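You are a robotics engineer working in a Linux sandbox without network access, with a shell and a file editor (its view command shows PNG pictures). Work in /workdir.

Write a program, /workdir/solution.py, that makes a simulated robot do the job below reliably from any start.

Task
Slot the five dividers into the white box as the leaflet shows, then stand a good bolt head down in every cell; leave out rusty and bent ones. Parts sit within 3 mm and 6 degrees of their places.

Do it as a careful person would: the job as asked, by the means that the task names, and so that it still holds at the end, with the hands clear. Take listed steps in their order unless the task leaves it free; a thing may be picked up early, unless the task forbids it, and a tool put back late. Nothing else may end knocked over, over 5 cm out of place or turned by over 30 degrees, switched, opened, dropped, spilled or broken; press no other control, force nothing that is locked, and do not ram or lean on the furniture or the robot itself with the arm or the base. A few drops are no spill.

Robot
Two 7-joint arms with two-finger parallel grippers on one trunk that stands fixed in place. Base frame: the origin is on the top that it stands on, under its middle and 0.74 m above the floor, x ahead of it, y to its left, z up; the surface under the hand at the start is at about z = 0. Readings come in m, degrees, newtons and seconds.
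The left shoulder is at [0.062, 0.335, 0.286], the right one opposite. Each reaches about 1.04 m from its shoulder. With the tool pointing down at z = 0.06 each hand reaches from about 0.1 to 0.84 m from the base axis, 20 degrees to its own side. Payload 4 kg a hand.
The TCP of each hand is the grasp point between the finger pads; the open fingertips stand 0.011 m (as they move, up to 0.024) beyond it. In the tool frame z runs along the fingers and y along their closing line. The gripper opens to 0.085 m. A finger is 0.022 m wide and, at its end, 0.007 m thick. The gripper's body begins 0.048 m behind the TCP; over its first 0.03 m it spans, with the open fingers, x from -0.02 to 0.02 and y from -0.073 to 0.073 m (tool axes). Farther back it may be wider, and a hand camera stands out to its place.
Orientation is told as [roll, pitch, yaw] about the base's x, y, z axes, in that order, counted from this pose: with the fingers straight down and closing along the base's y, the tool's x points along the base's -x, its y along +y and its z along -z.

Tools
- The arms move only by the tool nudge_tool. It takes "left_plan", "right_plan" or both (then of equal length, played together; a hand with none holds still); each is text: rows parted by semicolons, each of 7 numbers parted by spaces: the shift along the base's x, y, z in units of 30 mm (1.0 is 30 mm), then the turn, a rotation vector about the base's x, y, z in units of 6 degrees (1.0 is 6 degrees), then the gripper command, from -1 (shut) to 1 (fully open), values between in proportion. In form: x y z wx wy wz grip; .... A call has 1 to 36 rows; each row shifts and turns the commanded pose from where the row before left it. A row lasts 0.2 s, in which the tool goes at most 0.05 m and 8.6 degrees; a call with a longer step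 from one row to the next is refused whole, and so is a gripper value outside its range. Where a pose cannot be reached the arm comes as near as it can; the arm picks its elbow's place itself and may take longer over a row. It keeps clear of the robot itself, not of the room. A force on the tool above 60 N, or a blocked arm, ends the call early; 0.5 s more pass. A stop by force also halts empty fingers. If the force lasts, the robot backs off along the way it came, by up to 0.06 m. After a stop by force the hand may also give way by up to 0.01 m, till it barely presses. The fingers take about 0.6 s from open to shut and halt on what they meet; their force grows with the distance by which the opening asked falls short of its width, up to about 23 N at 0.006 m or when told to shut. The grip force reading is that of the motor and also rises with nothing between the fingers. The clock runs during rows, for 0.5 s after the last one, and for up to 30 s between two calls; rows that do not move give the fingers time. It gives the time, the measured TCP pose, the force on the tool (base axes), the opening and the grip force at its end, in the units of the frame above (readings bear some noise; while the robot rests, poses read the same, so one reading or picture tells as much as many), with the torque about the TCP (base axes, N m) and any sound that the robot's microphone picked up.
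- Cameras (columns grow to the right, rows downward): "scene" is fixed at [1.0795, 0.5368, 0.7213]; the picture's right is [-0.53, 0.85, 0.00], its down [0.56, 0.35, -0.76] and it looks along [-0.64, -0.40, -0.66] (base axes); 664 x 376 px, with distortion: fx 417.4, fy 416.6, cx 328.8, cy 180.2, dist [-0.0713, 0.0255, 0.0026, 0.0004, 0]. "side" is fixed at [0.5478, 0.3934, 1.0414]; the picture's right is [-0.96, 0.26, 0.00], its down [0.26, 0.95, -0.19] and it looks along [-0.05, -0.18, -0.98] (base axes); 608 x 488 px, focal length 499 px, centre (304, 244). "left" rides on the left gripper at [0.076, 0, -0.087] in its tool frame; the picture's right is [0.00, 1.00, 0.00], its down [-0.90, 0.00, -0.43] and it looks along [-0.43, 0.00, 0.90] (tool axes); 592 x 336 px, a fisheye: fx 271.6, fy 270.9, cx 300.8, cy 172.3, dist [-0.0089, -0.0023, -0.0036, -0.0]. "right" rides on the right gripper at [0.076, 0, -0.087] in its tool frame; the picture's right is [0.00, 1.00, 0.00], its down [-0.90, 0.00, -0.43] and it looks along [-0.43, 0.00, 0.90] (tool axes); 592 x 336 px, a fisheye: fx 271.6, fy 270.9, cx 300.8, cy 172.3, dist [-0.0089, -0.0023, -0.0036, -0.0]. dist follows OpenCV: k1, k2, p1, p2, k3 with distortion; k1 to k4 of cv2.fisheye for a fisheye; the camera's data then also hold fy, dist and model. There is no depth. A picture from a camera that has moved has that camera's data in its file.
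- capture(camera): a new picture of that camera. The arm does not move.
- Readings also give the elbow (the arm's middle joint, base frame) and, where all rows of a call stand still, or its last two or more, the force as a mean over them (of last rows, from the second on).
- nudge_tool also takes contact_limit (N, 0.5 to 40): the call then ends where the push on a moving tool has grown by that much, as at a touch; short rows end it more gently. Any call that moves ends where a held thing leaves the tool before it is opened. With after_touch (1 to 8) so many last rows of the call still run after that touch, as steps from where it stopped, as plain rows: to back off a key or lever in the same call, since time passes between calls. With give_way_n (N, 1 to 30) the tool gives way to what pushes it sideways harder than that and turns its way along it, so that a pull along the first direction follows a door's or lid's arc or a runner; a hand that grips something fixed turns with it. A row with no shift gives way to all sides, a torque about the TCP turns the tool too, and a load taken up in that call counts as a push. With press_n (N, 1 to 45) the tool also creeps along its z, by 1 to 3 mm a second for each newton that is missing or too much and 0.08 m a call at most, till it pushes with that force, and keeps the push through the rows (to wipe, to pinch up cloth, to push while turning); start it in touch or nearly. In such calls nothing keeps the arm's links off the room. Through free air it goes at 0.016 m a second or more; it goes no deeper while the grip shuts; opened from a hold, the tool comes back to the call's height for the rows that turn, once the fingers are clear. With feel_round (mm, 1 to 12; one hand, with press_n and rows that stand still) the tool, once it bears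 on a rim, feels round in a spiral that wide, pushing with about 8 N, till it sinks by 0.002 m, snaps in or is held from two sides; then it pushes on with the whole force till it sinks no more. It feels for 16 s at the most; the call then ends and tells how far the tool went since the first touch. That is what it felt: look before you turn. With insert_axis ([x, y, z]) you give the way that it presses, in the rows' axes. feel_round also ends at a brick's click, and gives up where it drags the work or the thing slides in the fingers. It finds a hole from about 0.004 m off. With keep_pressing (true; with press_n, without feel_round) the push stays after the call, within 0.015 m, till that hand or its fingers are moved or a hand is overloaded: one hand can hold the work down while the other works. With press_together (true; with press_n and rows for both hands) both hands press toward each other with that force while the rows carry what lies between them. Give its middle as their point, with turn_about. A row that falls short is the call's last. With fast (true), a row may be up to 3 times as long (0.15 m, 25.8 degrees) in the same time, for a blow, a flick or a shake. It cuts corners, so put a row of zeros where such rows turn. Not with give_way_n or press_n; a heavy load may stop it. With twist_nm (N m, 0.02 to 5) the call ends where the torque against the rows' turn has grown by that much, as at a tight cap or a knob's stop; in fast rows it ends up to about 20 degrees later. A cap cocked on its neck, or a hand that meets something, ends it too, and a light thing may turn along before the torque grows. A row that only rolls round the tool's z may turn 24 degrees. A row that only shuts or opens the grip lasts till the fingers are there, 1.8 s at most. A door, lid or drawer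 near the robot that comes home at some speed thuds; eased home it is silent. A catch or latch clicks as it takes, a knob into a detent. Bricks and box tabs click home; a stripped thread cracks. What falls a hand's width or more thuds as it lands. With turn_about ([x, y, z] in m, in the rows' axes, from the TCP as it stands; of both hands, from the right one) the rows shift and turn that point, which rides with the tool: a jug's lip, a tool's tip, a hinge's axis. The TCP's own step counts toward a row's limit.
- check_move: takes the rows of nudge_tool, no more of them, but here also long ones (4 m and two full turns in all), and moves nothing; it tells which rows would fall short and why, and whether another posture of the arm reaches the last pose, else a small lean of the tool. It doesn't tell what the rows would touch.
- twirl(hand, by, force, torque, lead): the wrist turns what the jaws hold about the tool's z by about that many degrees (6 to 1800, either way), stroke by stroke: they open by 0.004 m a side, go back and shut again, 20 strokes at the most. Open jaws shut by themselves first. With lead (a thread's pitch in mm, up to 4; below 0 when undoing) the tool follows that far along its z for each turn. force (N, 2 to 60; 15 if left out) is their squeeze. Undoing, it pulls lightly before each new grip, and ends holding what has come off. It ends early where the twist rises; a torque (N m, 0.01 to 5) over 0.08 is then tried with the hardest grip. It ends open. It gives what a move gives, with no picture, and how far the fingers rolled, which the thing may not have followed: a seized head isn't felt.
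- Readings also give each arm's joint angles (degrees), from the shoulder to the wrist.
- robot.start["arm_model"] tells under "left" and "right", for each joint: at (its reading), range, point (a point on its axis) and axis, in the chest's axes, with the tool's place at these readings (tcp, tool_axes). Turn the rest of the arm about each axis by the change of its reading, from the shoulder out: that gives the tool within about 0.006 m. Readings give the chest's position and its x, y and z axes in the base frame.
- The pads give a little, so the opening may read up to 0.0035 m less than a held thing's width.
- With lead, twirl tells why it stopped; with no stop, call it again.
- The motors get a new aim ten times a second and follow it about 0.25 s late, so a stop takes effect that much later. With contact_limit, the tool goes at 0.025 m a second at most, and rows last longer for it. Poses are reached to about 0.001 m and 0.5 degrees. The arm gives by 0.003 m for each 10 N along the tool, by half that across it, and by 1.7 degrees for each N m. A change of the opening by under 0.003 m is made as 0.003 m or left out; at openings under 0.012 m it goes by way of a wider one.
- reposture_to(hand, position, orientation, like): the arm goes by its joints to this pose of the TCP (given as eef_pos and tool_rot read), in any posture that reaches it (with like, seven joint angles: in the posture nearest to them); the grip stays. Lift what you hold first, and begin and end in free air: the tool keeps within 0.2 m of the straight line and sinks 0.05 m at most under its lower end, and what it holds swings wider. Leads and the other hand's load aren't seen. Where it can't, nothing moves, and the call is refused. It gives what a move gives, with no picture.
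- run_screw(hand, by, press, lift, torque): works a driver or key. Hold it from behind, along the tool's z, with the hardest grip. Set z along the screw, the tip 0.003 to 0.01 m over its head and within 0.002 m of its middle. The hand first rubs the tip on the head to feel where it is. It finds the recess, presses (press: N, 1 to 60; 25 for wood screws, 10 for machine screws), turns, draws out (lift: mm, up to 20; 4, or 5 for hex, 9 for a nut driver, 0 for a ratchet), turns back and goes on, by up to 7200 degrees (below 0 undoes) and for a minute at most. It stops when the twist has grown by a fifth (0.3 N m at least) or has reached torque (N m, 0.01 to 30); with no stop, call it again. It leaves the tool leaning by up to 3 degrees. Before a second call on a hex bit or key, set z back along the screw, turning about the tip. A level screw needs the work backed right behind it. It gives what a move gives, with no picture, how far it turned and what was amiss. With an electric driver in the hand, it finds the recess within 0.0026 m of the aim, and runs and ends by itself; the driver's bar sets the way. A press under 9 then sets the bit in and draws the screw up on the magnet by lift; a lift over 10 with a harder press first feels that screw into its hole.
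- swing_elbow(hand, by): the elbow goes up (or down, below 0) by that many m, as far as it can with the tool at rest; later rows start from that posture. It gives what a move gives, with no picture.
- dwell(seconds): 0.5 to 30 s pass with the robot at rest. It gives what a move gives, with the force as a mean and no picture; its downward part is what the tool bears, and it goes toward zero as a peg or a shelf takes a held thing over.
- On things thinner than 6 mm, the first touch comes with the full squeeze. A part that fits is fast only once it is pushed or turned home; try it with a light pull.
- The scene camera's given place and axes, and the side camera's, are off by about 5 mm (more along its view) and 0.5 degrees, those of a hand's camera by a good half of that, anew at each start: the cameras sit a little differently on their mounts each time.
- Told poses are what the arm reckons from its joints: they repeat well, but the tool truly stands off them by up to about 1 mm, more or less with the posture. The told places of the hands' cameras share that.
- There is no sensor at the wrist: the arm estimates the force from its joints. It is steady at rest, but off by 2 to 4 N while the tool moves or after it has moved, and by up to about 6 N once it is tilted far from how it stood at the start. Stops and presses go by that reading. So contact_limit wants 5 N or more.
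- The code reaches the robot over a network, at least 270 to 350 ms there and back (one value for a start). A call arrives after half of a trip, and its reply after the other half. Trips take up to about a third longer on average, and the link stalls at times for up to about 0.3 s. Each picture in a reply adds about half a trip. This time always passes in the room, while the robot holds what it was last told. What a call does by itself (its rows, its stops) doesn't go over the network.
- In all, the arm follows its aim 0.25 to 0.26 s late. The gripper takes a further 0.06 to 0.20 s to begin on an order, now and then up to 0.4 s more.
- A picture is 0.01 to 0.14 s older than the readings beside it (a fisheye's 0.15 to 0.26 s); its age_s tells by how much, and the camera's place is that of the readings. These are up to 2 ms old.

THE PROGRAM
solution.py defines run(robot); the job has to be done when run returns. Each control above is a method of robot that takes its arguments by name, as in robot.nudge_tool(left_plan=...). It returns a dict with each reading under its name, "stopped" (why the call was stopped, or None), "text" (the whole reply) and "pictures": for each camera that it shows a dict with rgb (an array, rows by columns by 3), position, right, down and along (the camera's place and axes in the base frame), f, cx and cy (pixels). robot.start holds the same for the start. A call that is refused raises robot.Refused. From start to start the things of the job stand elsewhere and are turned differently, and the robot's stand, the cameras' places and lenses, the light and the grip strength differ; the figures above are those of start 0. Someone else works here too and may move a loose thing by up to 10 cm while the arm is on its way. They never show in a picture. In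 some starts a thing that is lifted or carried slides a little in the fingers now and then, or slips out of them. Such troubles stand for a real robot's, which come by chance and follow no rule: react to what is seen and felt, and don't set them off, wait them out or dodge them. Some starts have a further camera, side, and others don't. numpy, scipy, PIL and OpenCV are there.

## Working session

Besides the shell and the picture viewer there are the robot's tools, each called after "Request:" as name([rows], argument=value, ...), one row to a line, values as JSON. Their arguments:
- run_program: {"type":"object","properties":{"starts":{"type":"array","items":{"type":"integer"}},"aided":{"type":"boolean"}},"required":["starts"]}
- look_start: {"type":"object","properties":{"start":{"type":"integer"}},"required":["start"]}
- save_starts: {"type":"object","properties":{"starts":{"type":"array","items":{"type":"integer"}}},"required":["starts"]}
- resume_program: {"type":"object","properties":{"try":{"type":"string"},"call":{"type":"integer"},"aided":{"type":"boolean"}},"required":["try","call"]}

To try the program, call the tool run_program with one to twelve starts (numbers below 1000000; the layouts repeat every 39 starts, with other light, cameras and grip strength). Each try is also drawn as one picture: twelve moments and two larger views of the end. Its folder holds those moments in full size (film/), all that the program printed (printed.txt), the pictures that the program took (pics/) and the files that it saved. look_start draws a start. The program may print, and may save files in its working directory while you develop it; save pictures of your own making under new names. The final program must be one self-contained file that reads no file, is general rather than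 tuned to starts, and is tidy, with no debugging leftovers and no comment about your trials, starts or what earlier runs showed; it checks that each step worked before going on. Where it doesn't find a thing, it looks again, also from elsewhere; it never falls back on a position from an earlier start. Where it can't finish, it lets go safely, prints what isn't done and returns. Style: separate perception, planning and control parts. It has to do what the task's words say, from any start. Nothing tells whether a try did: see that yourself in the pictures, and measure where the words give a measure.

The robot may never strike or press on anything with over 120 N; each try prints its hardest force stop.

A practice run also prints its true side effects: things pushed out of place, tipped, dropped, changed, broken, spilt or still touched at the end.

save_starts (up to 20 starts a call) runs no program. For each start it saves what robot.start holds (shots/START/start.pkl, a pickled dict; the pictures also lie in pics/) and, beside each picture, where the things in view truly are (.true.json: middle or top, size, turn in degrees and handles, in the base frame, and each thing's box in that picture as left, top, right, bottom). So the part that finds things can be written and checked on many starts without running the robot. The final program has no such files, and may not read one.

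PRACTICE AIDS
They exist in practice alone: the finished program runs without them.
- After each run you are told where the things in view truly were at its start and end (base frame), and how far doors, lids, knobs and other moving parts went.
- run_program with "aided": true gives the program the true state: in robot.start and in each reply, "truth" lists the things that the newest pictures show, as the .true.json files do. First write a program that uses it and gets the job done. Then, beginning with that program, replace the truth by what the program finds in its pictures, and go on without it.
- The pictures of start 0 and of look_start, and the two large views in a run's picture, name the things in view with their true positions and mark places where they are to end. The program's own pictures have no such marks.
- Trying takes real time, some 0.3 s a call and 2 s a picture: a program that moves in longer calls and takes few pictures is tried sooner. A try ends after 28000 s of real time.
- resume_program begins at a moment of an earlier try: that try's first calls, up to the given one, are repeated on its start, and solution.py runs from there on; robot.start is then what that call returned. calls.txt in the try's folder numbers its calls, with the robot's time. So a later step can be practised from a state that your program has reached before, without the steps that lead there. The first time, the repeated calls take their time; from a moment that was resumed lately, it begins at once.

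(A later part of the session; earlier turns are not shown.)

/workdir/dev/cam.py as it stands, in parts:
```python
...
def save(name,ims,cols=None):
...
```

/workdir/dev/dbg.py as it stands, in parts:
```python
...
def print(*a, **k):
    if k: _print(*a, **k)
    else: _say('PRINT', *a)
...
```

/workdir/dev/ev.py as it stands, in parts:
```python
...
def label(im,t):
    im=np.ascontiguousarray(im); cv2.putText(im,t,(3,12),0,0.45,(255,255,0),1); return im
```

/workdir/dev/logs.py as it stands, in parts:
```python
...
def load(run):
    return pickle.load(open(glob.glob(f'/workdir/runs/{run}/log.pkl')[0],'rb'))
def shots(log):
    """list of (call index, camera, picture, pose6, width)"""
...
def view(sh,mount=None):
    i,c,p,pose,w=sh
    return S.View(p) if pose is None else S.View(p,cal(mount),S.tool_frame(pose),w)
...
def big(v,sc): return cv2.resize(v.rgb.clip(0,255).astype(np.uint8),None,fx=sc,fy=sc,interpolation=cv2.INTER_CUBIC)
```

Request:
run_program(starts=[2,5,12,9,14,15,16,17,18,19,20,21])

```text
start 2: the program ran to its end; ended at 224 s after 110 calls; force stops 0; side effects: none; picture: runs/009_start2/film.png
truly, at the start (base frame, m): short divider middle [0.739, 0.237, 0.036], turned -178.0 degrees; short divider middle [0.741, 0.201, 0.036], turned -178.0 degrees; short divider middle [0.742, 0.165, 0.036], turned -178.0 degrees; long divider middle [0.743, 0.129, 0.036], turned -178.0 degrees; long divider middle [0.744, 0.093, 0.036], turned -178.0 degrees; bright long bolt middle [0.372, 0.22, 0.046], turned 169.0 degrees; bright long bolt middle [0.28, 0.22, 0.046], turned 162.0 degrees; bright long bolt middle [0.234, 0.22, 0.046], turned 170.0 degrees; bright long bolt middle [0.188, 0.22, 0.046], turned -168.0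 degrees; bright long bolt middle [0.372, 0.17, 0.046], turned 167.0 degrees; bright long bolt middle [0.326, 0.17, 0.046], turned -170.0 degrees; bright long bolt middle [0.28, 0.17, 0.046], turned 169.0 degrees; bright long bolt middle [0.188, 0.17, 0.046], turned -179.0 degrees; bright long bolt middle [0.372, 0.12, 0.046], turned -161.0 degrees; bright long bolt middle [0.326, 0.12, 0.046], turned 155.0 degrees; bright long bolt middle [0.234, 0.12, 0.046], turned 161.0 degrees
truly, at the end (base frame, m): short divider middle [0.558, 0.169, 0.038], turned 90.0 degrees; short divider middle [0.524, 0.169, 0.038], turned 90.0 degrees; short divider middle [0.742, 0.188, 0.027], turned -178.0 degrees; long divider middle [0.525, 0.186, 0.038], turned -180.0 degrees; long divider middle [0.525, 0.153, 0.038], turned -180.0 degrees; bright long bolt middle [0.372, 0.22, 0.046], turned 169.0 degrees; bright long bolt middle [0.28, 0.22, 0.046], turned 162.0 degrees; bright long bolt middle [0.234, 0.22, 0.046], turned 170.0 degrees; bright long bolt middle [0.188, 0.22, 0.046], turned -168.0 degrees; bright long bolt middle [0.372, 0.17, 0.046], turned 167.0 degrees; bright long bolt middle [0.326, 0.17, 0.046], turned -170.0 degrees; bright long bolt middle [0.28, 0.17, 0.046], turned 169.0 degrees; bright long bolt middle [0.188, 0.17, 0.046], turned -179.0 degrees; bright long bolt middle [0.372, 0.12, 0.046], turned -161.0 degrees; bright long bolt middle [0.326, 0.12, 0.046], turned 155.0 degrees; bright long bolt middle [0.234, 0.12, 0.046], turned 161.0 degrees

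start 5: the program ran to its end; ended at 665 s after 345 calls; force stops 0; side effects: none; picture: runs/009_start5/film.png
truly, at the start (base frame, m): short divider middle [0.724, 0.24, 0.036], turned 179.0 degrees; short divider middle [0.724, 0.204, 0.036], turned 179.0 degrees; short divider middle [0.723, 0.168, 0.036], turned 179.0 degrees; long divider middle [0.722, 0.132, 0.036], turned 179.0 degrees; long divider middle [0.721, 0.096, 0.036], turned 179.0 degrees; bright long bolt middle [0.372, 0.22, 0.046], turned 169.0 degrees; bright long bolt middle [0.28, 0.22, 0.046], turned 162.0 degrees; bright long bolt middle [0.234, 0.22, 0.046], turned 170.0 degrees; bright long bolt middle [0.188, 0.22, 0.046], turned -168.0 degrees; bright long bolt middle [0.372, 0.17, 0.046], turned 167.0 degrees; bright long bolt middle [0.326, 0.17, 0.046], turned -170.0 degrees; bright long bolt middle [0.28, 0.17, 0.046], turned 169.0 degrees; bright long bolt middle [0.188, 0.17, 0.046], turned -179.0 degrees; bright long bolt middle [0.372, 0.12, 0.046], turned -161.0 degrees; bright long bolt middle [0.326, 0.12, 0.046], turned 155.0 degrees; bright long bolt middle [0.234, 0.12, 0.046], turned 161.0 degrees
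truly, at the end (base frame, m): short divider middle [0.559, 0.17, 0.038], turned 90.0 degrees; short divider middle [0.526, 0.17, 0.038], turned 90.0 degrees; short divider middle [0.493, 0.169, 0.038], turned 90.0 degrees; long divider middle [0.526, 0.186, 0.038], turned -180.0 degrees; long divider middle [0.526, 0.153, 0.038], turned -180.0 degrees; bright long bolt middle [0.575, 0.203, 0.048], turned -180.0 degrees; bright long bolt middle [0.542, 0.203, 0.048], turned -180.0 degrees; bright long bolt middle [0.476, 0.17, 0.048], turned 180.0 degrees; bright long bolt middle [0.509, 0.135, 0.048], turned -180.0 degrees; bright long bolt middle [0.575, 0.169, 0.048], turned 179.0 degrees; bright long bolt middle [0.509, 0.203, 0.048], turned -180.0 degrees; bright long bolt middle [0.543, 0.17, 0.048], turned -180.0 degrees; bright long bolt middle [0.43, 0.169, 0.034], turned 175.0 degrees; bright long bolt middle [0.575, 0.137, 0.048], turned 179.0 degrees; bright long bolt middle [0.476, 0.202, 0.048], turned -180.0 degrees; bright long bolt middle [0.509, 0.17, 0.048], turned -179.0 degrees

start 12: the program ran to its end; ended at 636 s after 324 calls; force stops 0; side effects: none; picture: runs/009_start12/film.png
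truly, at the start (base frame, m): short divider middle [0.723, 0.22, 0.036], turned -172.0 degrees; short divider middle [0.728, 0.184, 0.036], turned -172.0 degrees; short divider middle [0.733, 0.149, 0.036], turned -172.0 degrees; long divider middle [0.738, 0.113, 0.036], turned -172.0 degrees; long divider middle [0.743, 0.077, 0.036], turned -172.0 degrees; bright long bolt middle [0.372, 0.22, 0.046], turned 169.0 degrees; bright long bolt middle [0.28, 0.22, 0.046], turned 162.0 degrees; bright long bolt middle [0.234, 0.22, 0.046], turned 170.0 degrees; bright long bolt middle [0.188, 0.22, 0.046], turned -168.0 degrees; bright long bolt middle [0.372, 0.17, 0.046], turned 167.0 degrees; bright long bolt middle [0.326, 0.17, 0.046], turned -170.0 degrees; bright long bolt middle [0.28, 0.17, 0.046], turned 169.0 degrees; bright long bolt middle [0.188, 0.17, 0.046], turned -179.0 degrees; bright long bolt middle [0.372, 0.12, 0.046], turned -161.0 degrees; bright long bolt middle [0.326, 0.12, 0.046], turned 155.0 degrees; bright long bolt middle [0.234, 0.12, 0.046], turned 161.0 degrees
truly, at the end (base frame, m): short divider middle [0.558, 0.17, 0.038], turned 89.0 degrees; short divider middle [0.525, 0.17, 0.038], turned 89.0 degrees; short divider middle [0.493, 0.17, 0.038], turned 90.0 degrees; long divider middle [0.526, 0.186, 0.038], turned 180.0 degrees; long divider middle [0.525, 0.153, 0.038], turned 180.0 degrees; bright long bolt middle [0.575, 0.203, 0.048], turned 178.0 degrees; bright long bolt middle [0.543, 0.203, 0.048], turned -180.0 degrees; bright long bolt middle [0.509, 0.137, 0.048], turned 179.0 degrees; bright long bolt middle [0.35, 0.182, 0.058], turned 176.0 degrees; bright long bolt middle [0.575, 0.17, 0.048], turned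 180.0 degrees; bright long bolt middle [0.509, 0.202, 0.048], turned 179.0 degrees; bright long bolt middle [0.542, 0.17, 0.048], turned 179.0 degrees; bright long bolt middle [0.542, 0.136, 0.048], turned 179.0 degrees; bright long bolt middle [0.575, 0.138, 0.048], turned 179.0 degrees; bright long bolt middle [0.476, 0.203, 0.048], turned -180.0 degrees; bright long bolt middle [0.51, 0.17, 0.048], turned 180.0 degrees

start 9: the program ran to its end; ended at 596 s after 307 calls; force stops 0; side effects: none; picture: runs/009_start9/film.png
truly, at the start (base frame, m): short divider middle [0.73, 0.242, 0.036], turned 180.0 degrees; short divider middle [0.73, 0.206, 0.036], turned 180.0 degrees; short divider middle [0.73, 0.17, 0.036], turned 180.0 degrees; long divider middle [0.73, 0.134, 0.036], turned 180.0 degrees; long divider middle [0.73, 0.098, 0.036], turned 180.0 degrees; bright long bolt middle [0.372, 0.22, 0.046], turned 169.0 degrees; bright long bolt middle [0.28, 0.22, 0.046], turned 162.0 degrees; bright long bolt middle [0.234, 0.22, 0.046], turned 170.0 degrees; bright long bolt middle [0.188, 0.22, 0.046], turned -168.0 degrees; bright long bolt middle [0.372, 0.17, 0.046], turned 167.0 degrees; bright long bolt middle [0.326, 0.17, 0.046], turned -170.0 degrees; bright long bolt middle [0.28, 0.17, 0.046], turned 169.0 degrees; bright long bolt middle [0.188, 0.17, 0.046], turned -179.0 degrees; bright long bolt middle [0.372, 0.12, 0.046], turned -161.0 degrees; bright long bolt middle [0.326, 0.12, 0.046], turned 155.0 degrees; bright long bolt middle [0.234, 0.12, 0.046], turned 161.0 degrees
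truly, at the end (base frame, m): short divider middle [0.558, 0.17, 0.038], turned 90.0 degrees; short divider middle [0.525, 0.17, 0.038], turned 90.0 degrees; short divider middle [0.492, 0.171, 0.038], turned 90.0 degrees; long divider middle [0.525, 0.187, 0.038], turned -180.0 degrees; long divider middle [0.525, 0.154, 0.038], turned -180.0 degrees; bright long bolt middle [0.575, 0.204, 0.048], turned 179.0 degrees; bright long bolt middle [0.542, 0.204, 0.048], turned 180.0 degrees; bright long bolt middle [0.476, 0.17, 0.048], turned -180.0 degrees; bright long bolt middle [0.509, 0.137, 0.048], turned -180.0 degrees; bright long bolt middle [0.574, 0.171, 0.048], turned -180.0 degrees; bright long bolt middle [0.507, 0.203, 0.048], turned 180.0 degrees; bright long bolt middle [0.542, 0.171, 0.048], turned 180.0 degrees; bright long bolt middle [0.476, 0.137, 0.048], turned -180.0 degrees; bright long bolt middle [0.574, 0.138, 0.048], turned -180.0 degrees; bright long bolt middle [0.475, 0.202, 0.048], turned 180.0 degrees; bright long bolt middle [0.508, 0.171, 0.048], turned 179.0 degrees

start 14: the program ran to its end; ended at 545 s after 293 calls; force stops 0; side effects: none; picture: runs/009_start14/film.png
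truly, at the start (base frame, m): short divider middle [0.592, -0.169, 0.036], turned 89.0 degrees; short divider middle [0.556, -0.168, 0.036], turned 89.0 degrees; short divider middle [0.52, -0.167, 0.036], turned 89.0 degrees; long divider middle [0.484, -0.166, 0.036], turned 89.0 degrees; long divider middle [0.448, -0.165, 0.036], turned 89.0 degrees; bright long bolt middle [0.57, 0.178, 0.046], turned 79.0 degrees; bright long bolt middle [0.57, 0.27, 0.046], turned 72.0 degrees; bright long bolt middle [0.57, 0.316, 0.046], turned 80.0 degrees; bright long bolt middle [0.57, 0.362, 0.046], turned 102.0 degrees; bright long bolt middle [0.52, 0.178, 0.046], turned 77.0 degrees; bright long bolt middle [0.52, 0.224, 0.046], turned 100.0 degrees; bright long bolt middle [0.52, 0.27, 0.046], turned 79.0 degrees; bright long bolt middle [0.52, 0.362, 0.046], turned 91.0 degrees; bright long bolt middle [0.47, 0.178, 0.046], turned 109.0 degrees; bright long bolt middle [0.47, 0.224, 0.046], turned 65.0 degrees; bright long bolt middle [0.47, 0.316, 0.046], turned 71.0 degrees
truly, at the end (base frame, m): short divider middle [0.52, -0.008, 0.038], turned 0.0 degrees; short divider middle [0.52, 0.025, 0.038], turned 0.0 degrees; short divider middle [0.52, 0.058, 0.038], turned -179.0 degrees; long divider middle [0.504, 0.025, 0.038], turned 90.0 degrees; long divider middle [0.537, 0.025, 0.038], turned 90.0 degrees; bright long bolt middle [0.487, 0.04, 0.048], turned 90.0 degrees; bright long bolt middle [0.52, 0.041, 0.048], turned 89.0 degrees; bright long bolt middle [0.52, 0.073, 0.048], turned 90.0 degrees; bright long bolt middle [0.552, 0.073, 0.048], turned 90.0 degrees; bright long bolt middle [0.487, 0.008, 0.048], turned 91.0 degrees; bright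 long bolt middle [0.52, 0.007, 0.048], turned 90.0 degrees; bright long bolt middle [0.553, -0.024, 0.048], turned 90.0 degrees; bright long bolt middle [0.552, 0.042, 0.048], turned 89.0 degrees; bright long bolt middle [0.487, -0.025, 0.048], turned 90.0 degrees; bright long bolt middle [0.521, -0.025, 0.048], turned 91.0 degrees; bright long bolt middle [0.487, 0.073, 0.048], turned 90.0 degrees

start 15: the program ran to its end; ended at 541 s after 288 calls; force stops 0; side effects: none; picture: runs/009_start15/film.png
truly, at the start (base frame, m): short divider middle [0.727, 0.224, 0.036], turned 180.0 degrees; short divider middle [0.727, 0.188, 0.036], turned 180.0 degrees; short divider middle [0.727, 0.152, 0.036], turned 180.0 degrees; long divider middle [0.727, 0.116, 0.036], turned 180.0 degrees; long divider middle [0.727, 0.08, 0.036], turned 180.0 degrees; bright long bolt middle [0.372, 0.22, 0.046], turned 169.0 degrees; bright long bolt middle [0.28, 0.22, 0.046], turned 162.0 degrees; bright long bolt middle [0.234, 0.22, 0.046], turned 170.0 degrees; bright long bolt middle [0.188, 0.22, 0.046], turned -168.0 degrees; bright long bolt middle [0.372, 0.17, 0.046], turned 167.0 degrees; bright long bolt middle [0.326, 0.17, 0.046], turned -170.0 degrees; bright long bolt middle [0.28, 0.17, 0.046], turned 169.0 degrees; bright long bolt middle [0.188, 0.17, 0.046], turned -179.0 degrees; bright long bolt middle [0.372, 0.12, 0.046], turned -161.0 degrees; bright long bolt middle [0.326, 0.12, 0.046], turned 155.0 degrees; bright long bolt middle [0.234, 0.12, 0.046], turned 161.0 degrees
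truly, at the end (base frame, m): short divider middle [0.559, 0.17, 0.038], turned 90.0 degrees; short divider middle [0.526, 0.169, 0.038], turned 90.0 degrees; short divider middle [0.492, 0.17, 0.038], turned 90.0 degrees; long divider middle [0.526, 0.186, 0.038], turned 180.0 degrees; long divider middle [0.525, 0.153, 0.038], turned 180.0 degrees; bright long bolt middle [0.575, 0.203, 0.048], turned 180.0 degrees; bright long bolt middle [0.541, 0.203, 0.048], turned 180.0 degrees; bright long bolt middle [0.476, 0.169, 0.048], turned -180.0 degrees; bright long bolt middle [0.509, 0.137, 0.048], turned 180.0 degrees; bright long bolt middle [0.574, 0.169, 0.048], turned 180.0 degrees; bright long bolt middle [0.509, 0.203, 0.048], turned 180.0 degrees; bright long bolt middle [0.541, 0.169, 0.048], turned -180.0 degrees; bright long bolt middle [0.476, 0.137, 0.048], turned 179.0 degrees; bright long bolt middle [0.575, 0.138, 0.048], turned 180.0 degrees; bright long bolt middle [0.476, 0.202, 0.048], turned 179.0 degrees; bright long bolt middle [0.509, 0.169, 0.048], turned 180.0 degrees

start 16: the program ran to its end; ended at 585 s after 307 calls; force stops 0; side effects: none; picture: runs/009_start16/film.png
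truly, at the start (base frame, m): short divider middle [0.571, -0.186, 0.036], turned 99.0 degrees; short divider middle [0.535, -0.191, 0.036], turned 99.0 degrees; short divider middle [0.5, -0.197, 0.036], turned 99.0 degrees; long divider middle [0.464, -0.202, 0.036], turned 99.0 degrees; long divider middle [0.428, -0.208, 0.036], turned 99.0 degrees; bright long bolt middle [0.57, 0.178, 0.046], turned 79.0 degrees; bright long bolt middle [0.57, 0.27, 0.046], turned 72.0 degrees; bright long bolt middle [0.57, 0.316, 0.046], turned 80.0 degrees; bright long bolt middle [0.57, 0.362, 0.046], turned 102.0 degrees; bright long bolt middle [0.52, 0.178, 0.046], turned 77.0 degrees; bright long bolt middle [0.52, 0.224, 0.046], turned 100.0 degrees; bright long bolt middle [0.52, 0.27, 0.046], turned 79.0 degrees; bright long bolt middle [0.52, 0.362, 0.046], turned 91.0 degrees; bright long bolt middle [0.47, 0.178, 0.046], turned 109.0 degrees; bright long bolt middle [0.47, 0.224, 0.046], turned 65.0 degrees; bright long bolt middle [0.47, 0.316, 0.046], turned 71.0 degrees
truly, at the end (base frame, m): short divider middle [0.52, -0.008, 0.038], turned 0.0 degrees; short divider middle [0.521, 0.025, 0.038], turned 0.0 degrees; short divider middle [0.52, 0.058, 0.038], turned -180.0 degrees; long divider middle [0.504, 0.025, 0.038], turned 90.0 degrees; long divider middle [0.537, 0.025, 0.038], turned 90.0 degrees; bright long bolt middle [0.488, 0.041, 0.048], turned 90.0 degrees; bright long bolt middle [0.521, 0.041, 0.048], turned 90.0 degrees; bright long bolt middle [0.519, 0.074, 0.048], turned 90.0 degrees; bright long bolt middle [0.553, 0.074, 0.048], turned 90.0 degrees; bright long bolt middle [0.487, 0.008, 0.048], turned 90.0 degrees; bright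 long bolt middle [0.52, 0.009, 0.048], turned 90.0 degrees; bright long bolt middle [0.553, -0.025, 0.048], turned 91.0 degrees; bright long bolt middle [0.553, 0.041, 0.048], turned 89.0 degrees; bright long bolt middle [0.488, -0.025, 0.048], turned 90.0 degrees; bright long bolt middle [0.521, -0.025, 0.048], turned 90.0 degrees; bright long bolt middle [0.487, 0.074, 0.048], turned 89.0 degrees

start 17: the program ran to its end; ended at 608 s after 314 calls; force stops 0; side effects: none; picture: runs/009_start17/film.png
truly, at the start (base frame, m): short divider middle [0.734, 0.24, 0.036], turned -173.0 degrees; short divider middle [0.739, 0.205, 0.036], turned -173.0 degrees; short divider middle [0.743, 0.169, 0.036], turned -173.0 degrees; long divider middle [0.747, 0.133, 0.036], turned -173.0 degrees; long divider middle [0.751, 0.097, 0.036], turned -173.0 degrees; bright long bolt middle [0.372, 0.22, 0.046], turned 169.0 degrees; bright long bolt middle [0.28, 0.22, 0.046], turned 162.0 degrees; bright long bolt middle [0.234, 0.22, 0.046], turned 170.0 degrees; bright long bolt middle [0.188, 0.22, 0.046], turned -168.0 degrees; bright long bolt middle [0.372, 0.17, 0.046], turned 167.0 degrees; bright long bolt middle [0.326, 0.17, 0.046], turned -170.0 degrees; bright long bolt middle [0.28, 0.17, 0.046], turned 169.0 degrees; bright long bolt middle [0.188, 0.17, 0.046], turned -179.0 degrees; bright long bolt middle [0.372, 0.12, 0.046], turned -161.0 degrees; bright long bolt middle [0.326, 0.12, 0.046], turned 155.0 degrees; bright long bolt middle [0.234, 0.12, 0.046], turned 161.0 degrees
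truly, at the end (base frame, m): short divider middle [0.559, 0.171, 0.038], turned 90.0 degrees; short divider middle [0.526, 0.171, 0.038], turned 90.0 degrees; short divider middle [0.493, 0.171, 0.038], turned 90.0 degrees; long divider middle [0.526, 0.187, 0.038], turned 180.0 degrees; long divider middle [0.526, 0.154, 0.038], turned 180.0 degrees; bright long bolt middle [0.575, 0.204, 0.048], turned 180.0 degrees; bright long bolt middle [0.542, 0.204, 0.048], turned -179.0 degrees; bright long bolt middle [0.476, 0.17, 0.048], turned -180.0 degrees; bright long bolt middle [0.51, 0.137, 0.048], turned 180.0 degrees; bright long bolt middle [0.575, 0.171, 0.048], turned 180.0 degrees; bright long bolt middle [0.509, 0.204, 0.048], turned -179.0 degrees; bright long bolt middle [0.543, 0.17, 0.048], turned 180.0 degrees; bright long bolt middle [0.475, 0.137, 0.048], turned -180.0 degrees; bright long bolt middle [0.575, 0.138, 0.048], turned -179.0 degrees; bright long bolt middle [0.476, 0.203, 0.048], turned -179.0 degrees; bright long bolt middle [0.51, 0.171, 0.048], turned 180.0 degrees

start 18: the program ran to its end; ended at 606 s after 328 calls; force stops 0; side effects: none; picture: runs/009_start18/film.png
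truly, at the start (base frame, m): short divider middle [0.753, 0.238, 0.036], turned 176.0 degrees; short divider middle [0.751, 0.202, 0.036], turned 176.0 degrees; short divider middle [0.748, 0.166, 0.036], turned 176.0 degrees; long divider middle [0.746, 0.13, 0.036], turned 176.0 degrees; long divider middle [0.744, 0.094, 0.036], turned 176.0 degrees; bright long bolt middle [0.372, 0.22, 0.046], turned 169.0 degrees; bright long bolt middle [0.28, 0.22, 0.046], turned 162.0 degrees; bright long bolt middle [0.234, 0.22, 0.046], turned 170.0 degrees; bright long bolt middle [0.188, 0.22, 0.046], turned -168.0 degrees; bright long bolt middle [0.372, 0.17, 0.046], turned 167.0 degrees; bright long bolt middle [0.326, 0.17, 0.046], turned -170.0 degrees; bright long bolt middle [0.28, 0.17, 0.046], turned 169.0 degrees; bright long bolt middle [0.188, 0.17, 0.046], turned -179.0 degrees; bright long bolt middle [0.372, 0.12, 0.046], turned -161.0 degrees; bright long bolt middle [0.326, 0.12, 0.046], turned 155.0 degrees; bright long bolt middle [0.234, 0.12, 0.046], turned 161.0 degrees
truly, at the end (base frame, m): short divider middle [0.558, 0.17, 0.038], turned 90.0 degrees; short divider middle [0.525, 0.17, 0.038], turned 90.0 degrees; short divider middle [0.492, 0.17, 0.038], turned 90.0 degrees; long divider middle [0.525, 0.187, 0.038], turned -180.0 degrees; long divider middle [0.525, 0.154, 0.038], turned -180.0 degrees; bright long bolt middle [0.574, 0.204, 0.048], turned -180.0 degrees; bright long bolt middle [0.541, 0.203, 0.048], turned 179.0 degrees; bright long bolt middle [0.476, 0.169, 0.048], turned -180.0 degrees; bright long bolt middle [0.509, 0.135, 0.048], turned 180.0 degrees; bright long bolt middle [0.574, 0.171, 0.048], turned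 180.0 degrees; bright long bolt middle [0.508, 0.204, 0.048], turned 180.0 degrees; bright long bolt middle [0.541, 0.171, 0.048], turned 180.0 degrees; bright long bolt middle [0.476, 0.135, 0.048], turned -180.0 degrees; bright long bolt middle [0.575, 0.139, 0.048], turned 180.0 degrees; bright long bolt middle [0.475, 0.204, 0.048], turned 180.0 degrees; bright long bolt middle [0.509, 0.171, 0.048], turned -179.0 degrees

start 19: the program ran to its end; ended at 528 s after 279 calls; force stops 0; side effects: none; picture: runs/009_start19/film.png
truly, at the start (base frame, m): short divider middle [0.546, -0.151, 0.036], turned 91.0 degrees; short divider middle [0.51, -0.152, 0.036], turned 91.0 degrees; short divider middle [0.474, -0.153, 0.036], turned 91.0 degrees; long divider middle [0.438, -0.154, 0.036], turned 91.0 degrees; long divider middle [0.402, -0.155, 0.036], turned 91.0 degrees; bright long bolt middle [0.52, 0.228, 0.046], turned 79.0 degrees; bright long bolt middle [0.52, 0.32, 0.046], turned 72.0 degrees; bright long bolt middle [0.52, 0.366, 0.046], turned 80.0 degrees; bright long bolt middle [0.52, 0.412, 0.046], turned 102.0 degrees; bright long bolt middle [0.47, 0.228, 0.046], turned 77.0 degrees; bright long bolt middle [0.47, 0.274, 0.046], turned 100.0 degrees; bright long bolt middle [0.47, 0.32, 0.046], turned 79.0 degrees; bright long bolt middle [0.47, 0.412, 0.046], turned 91.0 degrees; bright long bolt middle [0.42, 0.228, 0.046], turned 109.0 degrees; bright long bolt middle [0.42, 0.274, 0.046], turned 65.0 degrees; bright long bolt middle [0.42, 0.366, 0.046], turned 71.0 degrees
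truly, at the end (base frame, m): short divider middle [0.47, 0.109, 0.038], turned -180.0 degrees; short divider middle [0.47, 0.043, 0.038], turned -180.0 degrees; short divider middle [0.47, 0.075, 0.038], turned -180.0 degrees; long divider middle [0.454, 0.075, 0.038], turned 90.0 degrees; long divider middle [0.486, 0.076, 0.038], turned 90.0 degrees; bright long bolt middle [0.469, 0.059, 0.048], turned 90.0 degrees; bright long bolt middle [0.502, 0.06, 0.048], turned 89.0 degrees; bright long bolt middle [0.502, 0.092, 0.048], turned 90.0 degrees; bright long bolt middle [0.503, 0.124, 0.048], turned 90.0 degrees; bright long bolt middle [0.436, 0.059, 0.048], turned 90.0 degrees; bright long bolt middle [0.437, 0.092, 0.048], turned 90.0 degrees; bright long bolt middle [0.503, 0.026, 0.048], turned 90.0 degrees; bright long bolt middle [0.47, 0.125, 0.048], turned 91.0 degrees; bright long bolt middle [0.436, 0.026, 0.048], turned 90.0 degrees; bright long bolt middle [0.47, 0.026, 0.048], turned 90.0 degrees; bright long bolt middle [0.469, 0.092, 0.048], turned 89.0 degrees

start 20: the program ran to its end; ended at 566 s after 285 calls; force stops 0; side effects: none; picture: runs/009_start20/film.png
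truly, at the start (base frame, m): short divider middle [0.738, 0.244, 0.036], turned -175.0 degrees; short divider middle [0.741, 0.209, 0.036], turned -175.0 degrees; short divider middle [0.744, 0.173, 0.036], turned -175.0 degrees; long divider middle [0.747, 0.137, 0.036], turned -175.0 degrees; long divider middle [0.75, 0.101, 0.036], turned -175.0 degrees; bright long bolt middle [0.372, 0.22, 0.046], turned 169.0 degrees; bright long bolt middle [0.28, 0.22, 0.046], turned 162.0 degrees; bright long bolt middle [0.234, 0.22, 0.046], turned 170.0 degrees; bright long bolt middle [0.188, 0.22, 0.046], turned -168.0 degrees; bright long bolt middle [0.372, 0.17, 0.046], turned 167.0 degrees; bright long bolt middle [0.326, 0.17, 0.046], turned -170.0 degrees; bright long bolt middle [0.28, 0.17, 0.046], turned 169.0 degrees; bright long bolt middle [0.188, 0.17, 0.046], turned -179.0 degrees; bright long bolt middle [0.372, 0.12, 0.046], turned -161.0 degrees; bright long bolt middle [0.326, 0.12, 0.046], turned 155.0 degrees; bright long bolt middle [0.234, 0.12, 0.046], turned 161.0 degrees
truly, at the end (base frame, m): short divider middle [0.558, 0.17, 0.038], turned 90.0 degrees; short divider middle [0.525, 0.17, 0.038], turned 90.0 degrees; short divider middle [0.492, 0.171, 0.038], turned 90.0 degrees; long divider middle [0.525, 0.187, 0.038], turned 180.0 degrees; long divider middle [0.525, 0.154, 0.038], turned 180.0 degrees; bright long bolt middle [0.574, 0.203, 0.048], turned 179.0 degrees; bright long bolt middle [0.542, 0.203, 0.048], turned 179.0 degrees; bright long bolt middle [0.476, 0.169, 0.048], turned 180.0 degrees; bright long bolt middle [0.508, 0.137, 0.048], turned -180.0 degrees; bright long bolt middle [0.574, 0.17, 0.048], turned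 180.0 degrees; bright long bolt middle [0.508, 0.204, 0.048], turned 179.0 degrees; bright long bolt middle [0.541, 0.171, 0.048], turned -180.0 degrees; bright long bolt middle [0.475, 0.136, 0.048], turned 180.0 degrees; bright long bolt middle [0.573, 0.137, 0.048], turned 180.0 degrees; bright long bolt middle [0.475, 0.204, 0.048], turned 180.0 degrees; bright long bolt middle [0.508, 0.171, 0.048], turned 180.0 degrees

start 21: the program ran to its end; ended at 586 s after 306 calls; force stops 0; side effects: none; picture: runs/009_start21/film.png
truly, at the start (base frame, m): short divider middle [0.517, -0.144, 0.036], turned 82.0 degrees; short divider middle [0.482, -0.139, 0.036], turned 82.0 degrees; short divider middle [0.446, -0.134, 0.036], turned 82.0 degrees; long divider middle [0.41, -0.129, 0.036], turned 82.0 degrees; long divider middle [0.375, -0.123, 0.036], turned 82.0 degrees; bright long bolt middle [0.52, 0.228, 0.046], turned 79.0 degrees; bright long bolt middle [0.52, 0.32, 0.046], turned 72.0 degrees; bright long bolt middle [0.52, 0.366, 0.046], turned 80.0 degrees; bright long bolt middle [0.52, 0.412, 0.046], turned 102.0 degrees; bright long bolt middle [0.47, 0.228, 0.046], turned 77.0 degrees; bright long bolt middle [0.47, 0.274, 0.046], turned 100.0 degrees; bright long bolt middle [0.47, 0.32, 0.046], turned 79.0 degrees; bright long bolt middle [0.47, 0.412, 0.046], turned 91.0 degrees; bright long bolt middle [0.42, 0.228, 0.046], turned 109.0 degrees; bright long bolt middle [0.42, 0.274, 0.046], turned 65.0 degrees; bright long bolt middle [0.42, 0.366, 0.046], turned 71.0 degrees
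truly, at the end (base frame, m): short divider middle [0.469, 0.075, 0.038], turned -180.0 degrees; short divider middle [0.469, 0.042, 0.038], turned -180.0 degrees; short divider middle [0.469, 0.108, 0.038], turned -180.0 degrees; long divider middle [0.453, 0.075, 0.038], turned 90.0 degrees; long divider middle [0.486, 0.075, 0.038], turned 90.0 degrees; bright long bolt middle [0.541, 0.248, 0.03], turned 144.0 degrees; bright long bolt middle [0.501, 0.059, 0.048], turned 90.0 degrees; bright long bolt middle [0.502, 0.092, 0.048], turned 90.0 degrees; bright long bolt middle [0.502, 0.124, 0.048], turned 90.0 degrees; bright long bolt middle [0.469, 0.026, 0.048], turned 89.0 degrees; bright long bolt middle [0.436, 0.091, 0.048], turned 90.0 degrees; bright long bolt middle [0.503, 0.025, 0.048], turned 90.0 degrees; bright long bolt middle [0.47, 0.125, 0.048], turned 90.0 degrees; bright long bolt middle [0.436, 0.058, 0.048], turned 90.0 degrees; bright long bolt middle [0.47, 0.059, 0.048], turned 89.0 degrees; bright long bolt middle [0.469, 0.091, 0.048], turned 90.0 degrees
```

```bash
cd /workdir/runs; for d in 009_*; do echo == $d; grep "PRINT\|SOUND\|STOP.*held\|STRAY\|Error" $d/log.txt | grep -v "Not done" | cut -c1-170 | head -14; done
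```

```text
== 009_start12
[238] STOP stopped in row 3 (left hand): the held thing left the tool; the comman [0.2765, 0.1228, 0.1793] [-0.5, -2.1, 2.3] 0.0 t 462.3
[238] PRINT Trouble: stopped in row 3 (left hand): the held thing left the tool; the commanded pose is now the measured one
[263] STOP stopped in row 8 (right hand): the held thing left the tool; the comma [0.4185, 0.1657, 0.1789] [-0.6, -2.0, -0.4] 0.0 t 518.0
[263] PRINT Trouble: stopped in row 8 (right hand): the held thing left the tool; the commanded pose is now the measured one
[323] STRAY bolt {'box': [0.5262, 0.1689, -0.0087], 'tray': [0.2804, 0.1702, -0.006], 'rack': [0.7336, 0.148, 0.1321]}
[323] PRINT Giving up: no part is left for the bolt at (-50, -33) mm from the box's middle
== 009_start14
[293] PRINT All five dividers and twelve bolts are in place.
== 009_start15
[288] PRINT All five dividers and twelve bolts are in place.
== 009_start16
[107] PRINT Looking again for the tray.
[116] PRINT Looking again for the tray.
[307] PRINT All five dividers and twelve bolts are in place.
== 009_start17
[165] STOP stopped in row 4 (left hand): the held thing left the tool; the comman [0.3728, 0.1185, 0.1439] [1.2, 0.8, 0.0] 0.0 t 326.3
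[165] PRINT Trouble: stopped in row 4 (left hand): the held thing left the tool; the commanded pose is now the measured one
[271] PRINT The bolt at (-16, -33) mm from the box's middle sits badly; setting it again.
[314] PRINT All five dividers and twelve bolts are in place.
== 009_start18
[17] PRINT Looking again for the rack.
[66] STOP stopped in row 5 (left hand): the held thing left the tool; the comman [0.7509, 0.2374, 0.1426] [-0.3, 0.0, 0.9] 0.0 t 139.7
[66] PRINT Trouble: stopped in row 5 (left hand): the held thing left the tool; the commanded pose is now the measured one
[105] STOP stopped in row 4 (left hand): the held thing left the tool; the comman [0.7477, 0.1655, 0.1278] [-1.8, -0.7, 1.1] 0.0 t 209.5
[105] PRINT Trouble: stopped in row 4 (left hand): the held thing left the tool; the commanded pose is now the measured one
[128] PRINT Looking again for the tray.
[328] PRINT All five dividers and twelve bolts are in place.
== 009_start19
[279] PRINT All five dividers and twelve bolts are in place.
== 009_start2
[85] STOP stopped in row 1 (left hand): the held thing left the tool; the comman [0.737, 0.1632, 0.1425] [0.4, -0.6, -1.0] 0.0 t 177.9
[85] PRINT Trouble: stopped in row 1 (left hand): the held thing left the tool; the commanded pose is now the measured one
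[109] STRAY short {'box': [0.5249, 0.1686, 3.1475], 'tray': [0.275, 0.162, 0.0], 'rack': [0.7424, 0.164, 0.0345]}
[109] PRINT Giving up: no part is left for the short divider at (+33, +0) mm from the box's middle
== 009_start20
[285] PRINT All five dividers and twelve bolts are in place.
== 009_start21
[166] STOP stopped in row 4 (left hand): the held thing left the tool; the comman [0.5197, 0.3205, 0.1435] [0.1, -1.1, -2.3] 0.0 t 328.0
[166] PRINT Trouble: stopped in row 4 (left hand): the held thing left the tool; the commanded pose is now the measured one
[237] STOP stopped in row 6 (left hand): the held thing left the tool; the comman [0.5204, 0.2281, 0.1785] [0.7, -0.8, -0.3] 0.0 t 455.4
[237] PRINT Trouble: stopped in row 6 (left hand): the held thing left the tool; the commanded pose is now the measured one
[305] STRAY bolt {'box': [0.4697, 0.0756, 1.5747], 'tray': [0.4703, 0.3203, 1.5743], 'rack': [0.4467, -0.1338, 1.4304]}
[305] PRINT Giving up: no part is left for the bolt at (-50, +33) mm from the box's middle
== 009_start5
[73] STOP stopped in row 4 (left hand): the held thing left the tool; the comman [0.724, 0.2034, 0.1247] [-0.8, -1.7, 1.2] 0.0 t 158.0
[73] PRINT Trouble: stopped in row 4 (left hand): the held thing left the tool; the commanded pose is now the measured one
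[181] STOP stopped in row 4 (left hand): the held thing left the tool; the comman [0.2796, 0.1685, 0.1438] [-1.2, -0.6, -0.6] 0.0 t 354.4
[181] PRINT Trouble: stopped in row 4 (left hand): the held thing left the tool; the commanded pose is now the measured one
[298] STOP stopped in row 9 (right hand): the held thing left the tool; the comma [0.467, 0.1693, 0.1789] [-1.7, -0.5, 0.4] 0.0 t 574.9
[298] PRINT Trouble: stopped in row 9 (right hand): the held thing left the tool; the commanded pose is now the measured one
[344] STRAY bolt {'box': [0.5257, 0.1689, 0.0009], 'tray': [0.2799, 0.1699, -0.0001], 'rack': [0.7228, 0.1672, -0.0335]}
[344] PRINT Giving up: no part is left for the bolt at (-50, -33) mm from the box's middle
== 009_start9
[90] STOP stopped in row 4 (left hand): the held thing left the tool; the comman [0.7304, 0.1697, 0.1286] [0.3, -0.4, 0.4] 0.0 t 188.3
[90] PRINT Trouble: stopped in row 4 (left hand): the held thing left the tool; the commanded pose is now the measured one
[307] PRINT All five dividers and twelve bolts are in place.
```

```bash
cd /workdir/dev; cat > t35.py <<'E'
from ev import *
import sys
ims=[]
for run,ks in [('009_start2',(-8,-7,-6)),('009_start5',(-8,-4,-3)),('009_start12',(-8,-7,-3)),('009_start21',(-8,-7,-6))]:
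    sh=shots(load(run))
    for k in ks:
        ims.append(label(big(view(sh[k]),1.5)[0:420,130:760],f'{run} {sh[k][0]}'))
save('a.png',ims,3)
E
python3 t35.py; grep -B3 -A12 "Looking again" ../runs/009_start16/log.txt | cut -c1-170 | head -24;  grep -B2 -A3 "Looking again" ../runs/009_start18/log.txt | cut -c1-170
```

```text
[101]   accept box True [0.5199, 0.0242, 1.566] [1. 1.] [82 58]
[101]   find_seated_divider [ 0.    0.    0.62 -0.   -0.04  0.  ]
[107]   accept tray False [0.5203, 0.2693, 1.571] [0.26 0.65 0.69] [152 100 360]
[107] PRINT Looking again for the tray.
[112]   find_roughly tray [0.521, 0.27, 1.5708] 0.624
[116]   accept tray False [0.5203, 0.2695, 1.5715] [0.28 0.56 0.71] [152 100 360]
[116] PRINT Looking again for the tray.
[121]   find_roughly tray [0.521, 0.27, 1.5708] 0.6149
[125]   accept tray True [0.5202, 0.2693, 1.5716] [0.43 0.64 0.71] [152 100 360]
[125]   survey tray left 12
[125]   plan ====== left bolt at (+50, -33) mm from the box's middle pitch 0 [0.57, 0.361, 0.08]
[127]   find_pocketed_bolt [ 1.36  0.11  0.    0.    0.   11.81]
[132]   feel [-0.37  0.05  0.4   0.2  -0.2   0.35] [-0.2, -0.4, 1.4] 0.03
[136]   accept box True [0.5199, 0.0251, 1.5663] [0.96 0.9 ] [72 42]
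[136]   find_twist 0.7
[139]   feel [-0.38  0.16 -0.5   0.1  -0.3   0.2 ] [-0.5, -0.8, 3.5] 0.0116
[143]   accept box True [0.52, 0.025, 1.5695] [1. 1.] [102  71]
[143]   find_seated_bolt [ 0.01  0.03  0.01  0.    0.   -0.51]
[143]   plan ====== left bolt at (+16, -33) mm from the box's middle pitch 0 [0.52, 0.361, 0.08]
[13]   accept box True [0.5247, 0.1694, 0.0045] [1. 1.] [448 393]
[17]   accept rack False [0.6941, 0.1691, -0.0008] [0.23 0.29] [100 120]
[17] PRINT Looking again for the rack.
[22]   find_roughly rack [0.746, 0.165, 3.0892] 0.7307
[26]   accept rack True [0.7483, 0.1656, -0.0574] [0.8  0.88] [100 120]
[26]   find_racked_dividers ['long', 'long', 'short', 'short', 'short']
--
[124]   find_seated_divider [ 0.    0.    0.34 -0.   -0.15  0.  ]
[128]   accept tray False [0.2803, 0.1694, 0.0059] [0.26 0.65 0.74] [152 100 360]
[128] PRINT Looking again for the tray.
[133]   find_roughly tray [0.281, 0.171, 0.0] 0.6525
[137]   accept tray True [0.2803, 0.1693, 0.0047] [0.64 0.63 0.74] [152 100 360]
[137]   survey tray left 12
```

View /workdir/view/a.png

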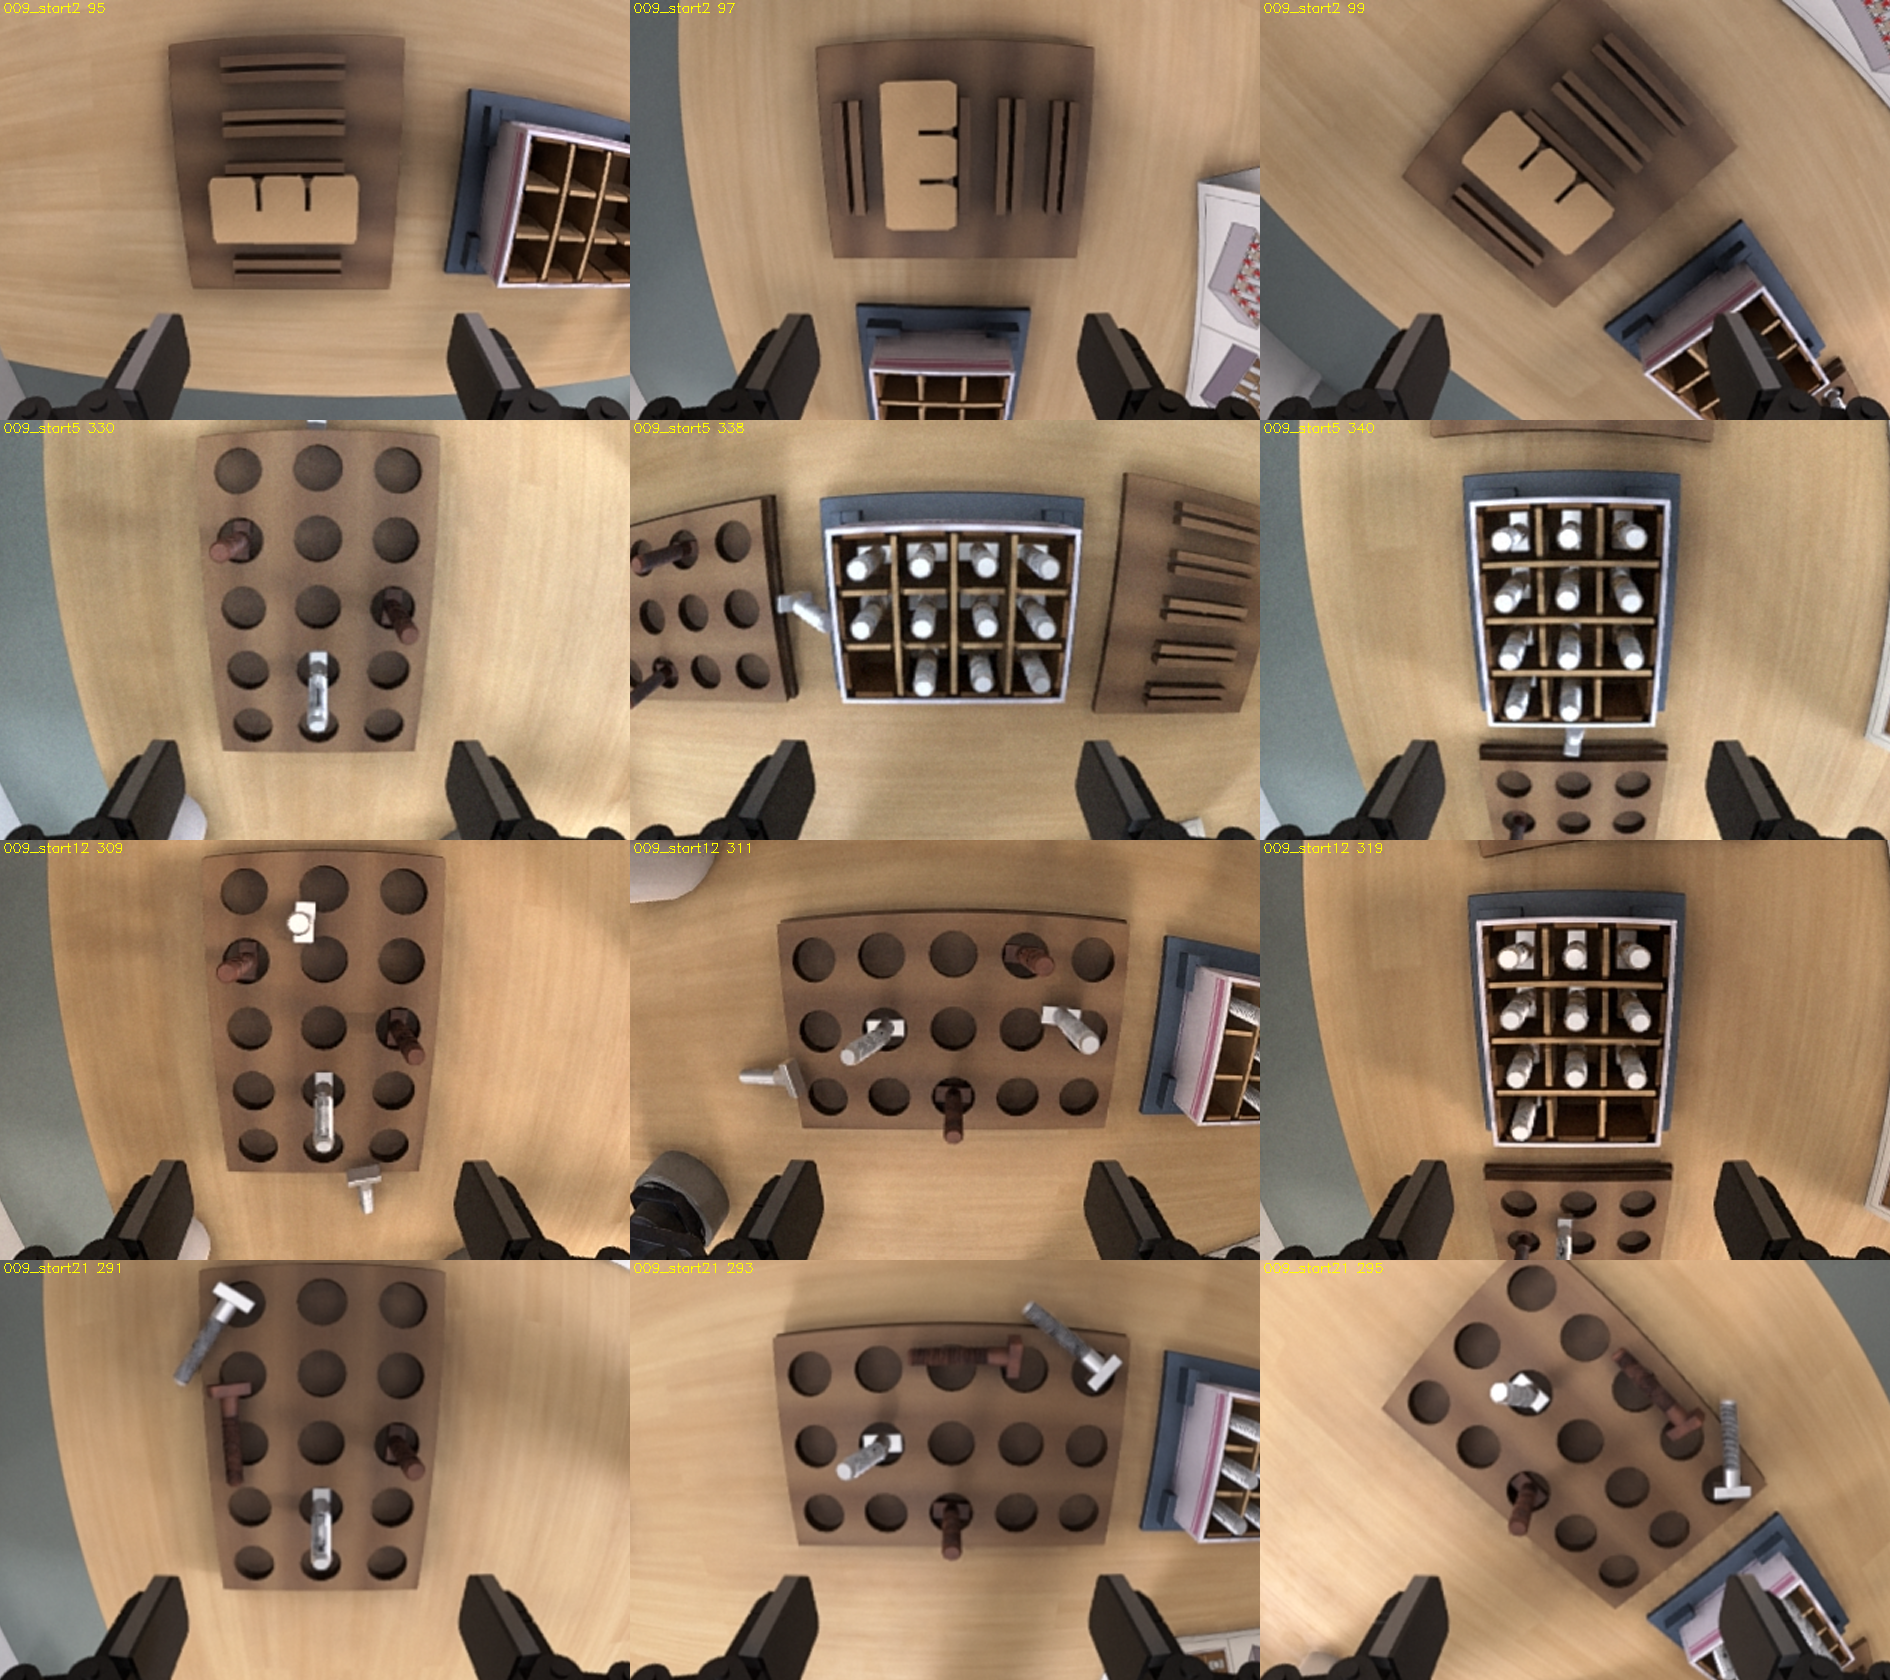

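```bash
cd /workdir/dev; cat > t36.py <<'E'
from ev import *
L=load('009_start2'); m=L[0][2]['arm_model']
np.set_printoptions(precision=3)
for h in m:
    print(h); 
    for k,v in m[h].items(): print(' ',k,np.array(v).round(3).tolist())
run='009_start5'; sh={s[0]:s for s in shots(load(run))}
cals={sh[c][1]:o[1] for n,c,a,o in pickle.load(open(f'/workdir/runs/{run}/ev.pkl','rb')) if n=='calibrate_camera'}
print({k:(s[1]) for k,s in sh.items() if k>320})
E
python3 t36.py
```

```text
left
  at [9.38, 16.8, 46.38, 84.83, -12.1, 83.43, -142.81]
  range [[-175.0, 175.0], [-126.0, 126.0], [-175.0, 175.0], [2.0, 145.0], [-175.0, 175.0], [-117.0, 117.0], [-175.0, 175.0]]
  point [[0.06, 0.33, -0.128], [0.061, 0.335, 0.0], [0.122, 0.332, 0.201], [0.186, 0.317, 0.402], [0.354, 0.437, 0.377], [0.438, 0.5, 0.365], [0.439, 0.5, 0.197]]
  axis [[0.0, 0.0, -1.0], [0.163, 0.987, 0.0], [0.285, -0.047, 0.957], [-0.571, 0.794, 0.209], [0.792, 0.6, -0.112], [-0.604, 0.797, 0.001], [0.001, 0.002, -1.0]]Traceback (most recent call last):
  File "/workdir/dev/t36.py", line 6, in <module>
    for k,v in m[h].items(): print(' ',k,np.array(v).round(3).tolist())
                                         ~~~~~~~~~~~~~~~~~^^^
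numpy._core._exceptions._UFuncOutputCastingError: Cannot cast ufunc 'multiply' output from dtype('float64') to dtype('bool') with casting rule 'same_kind'
```

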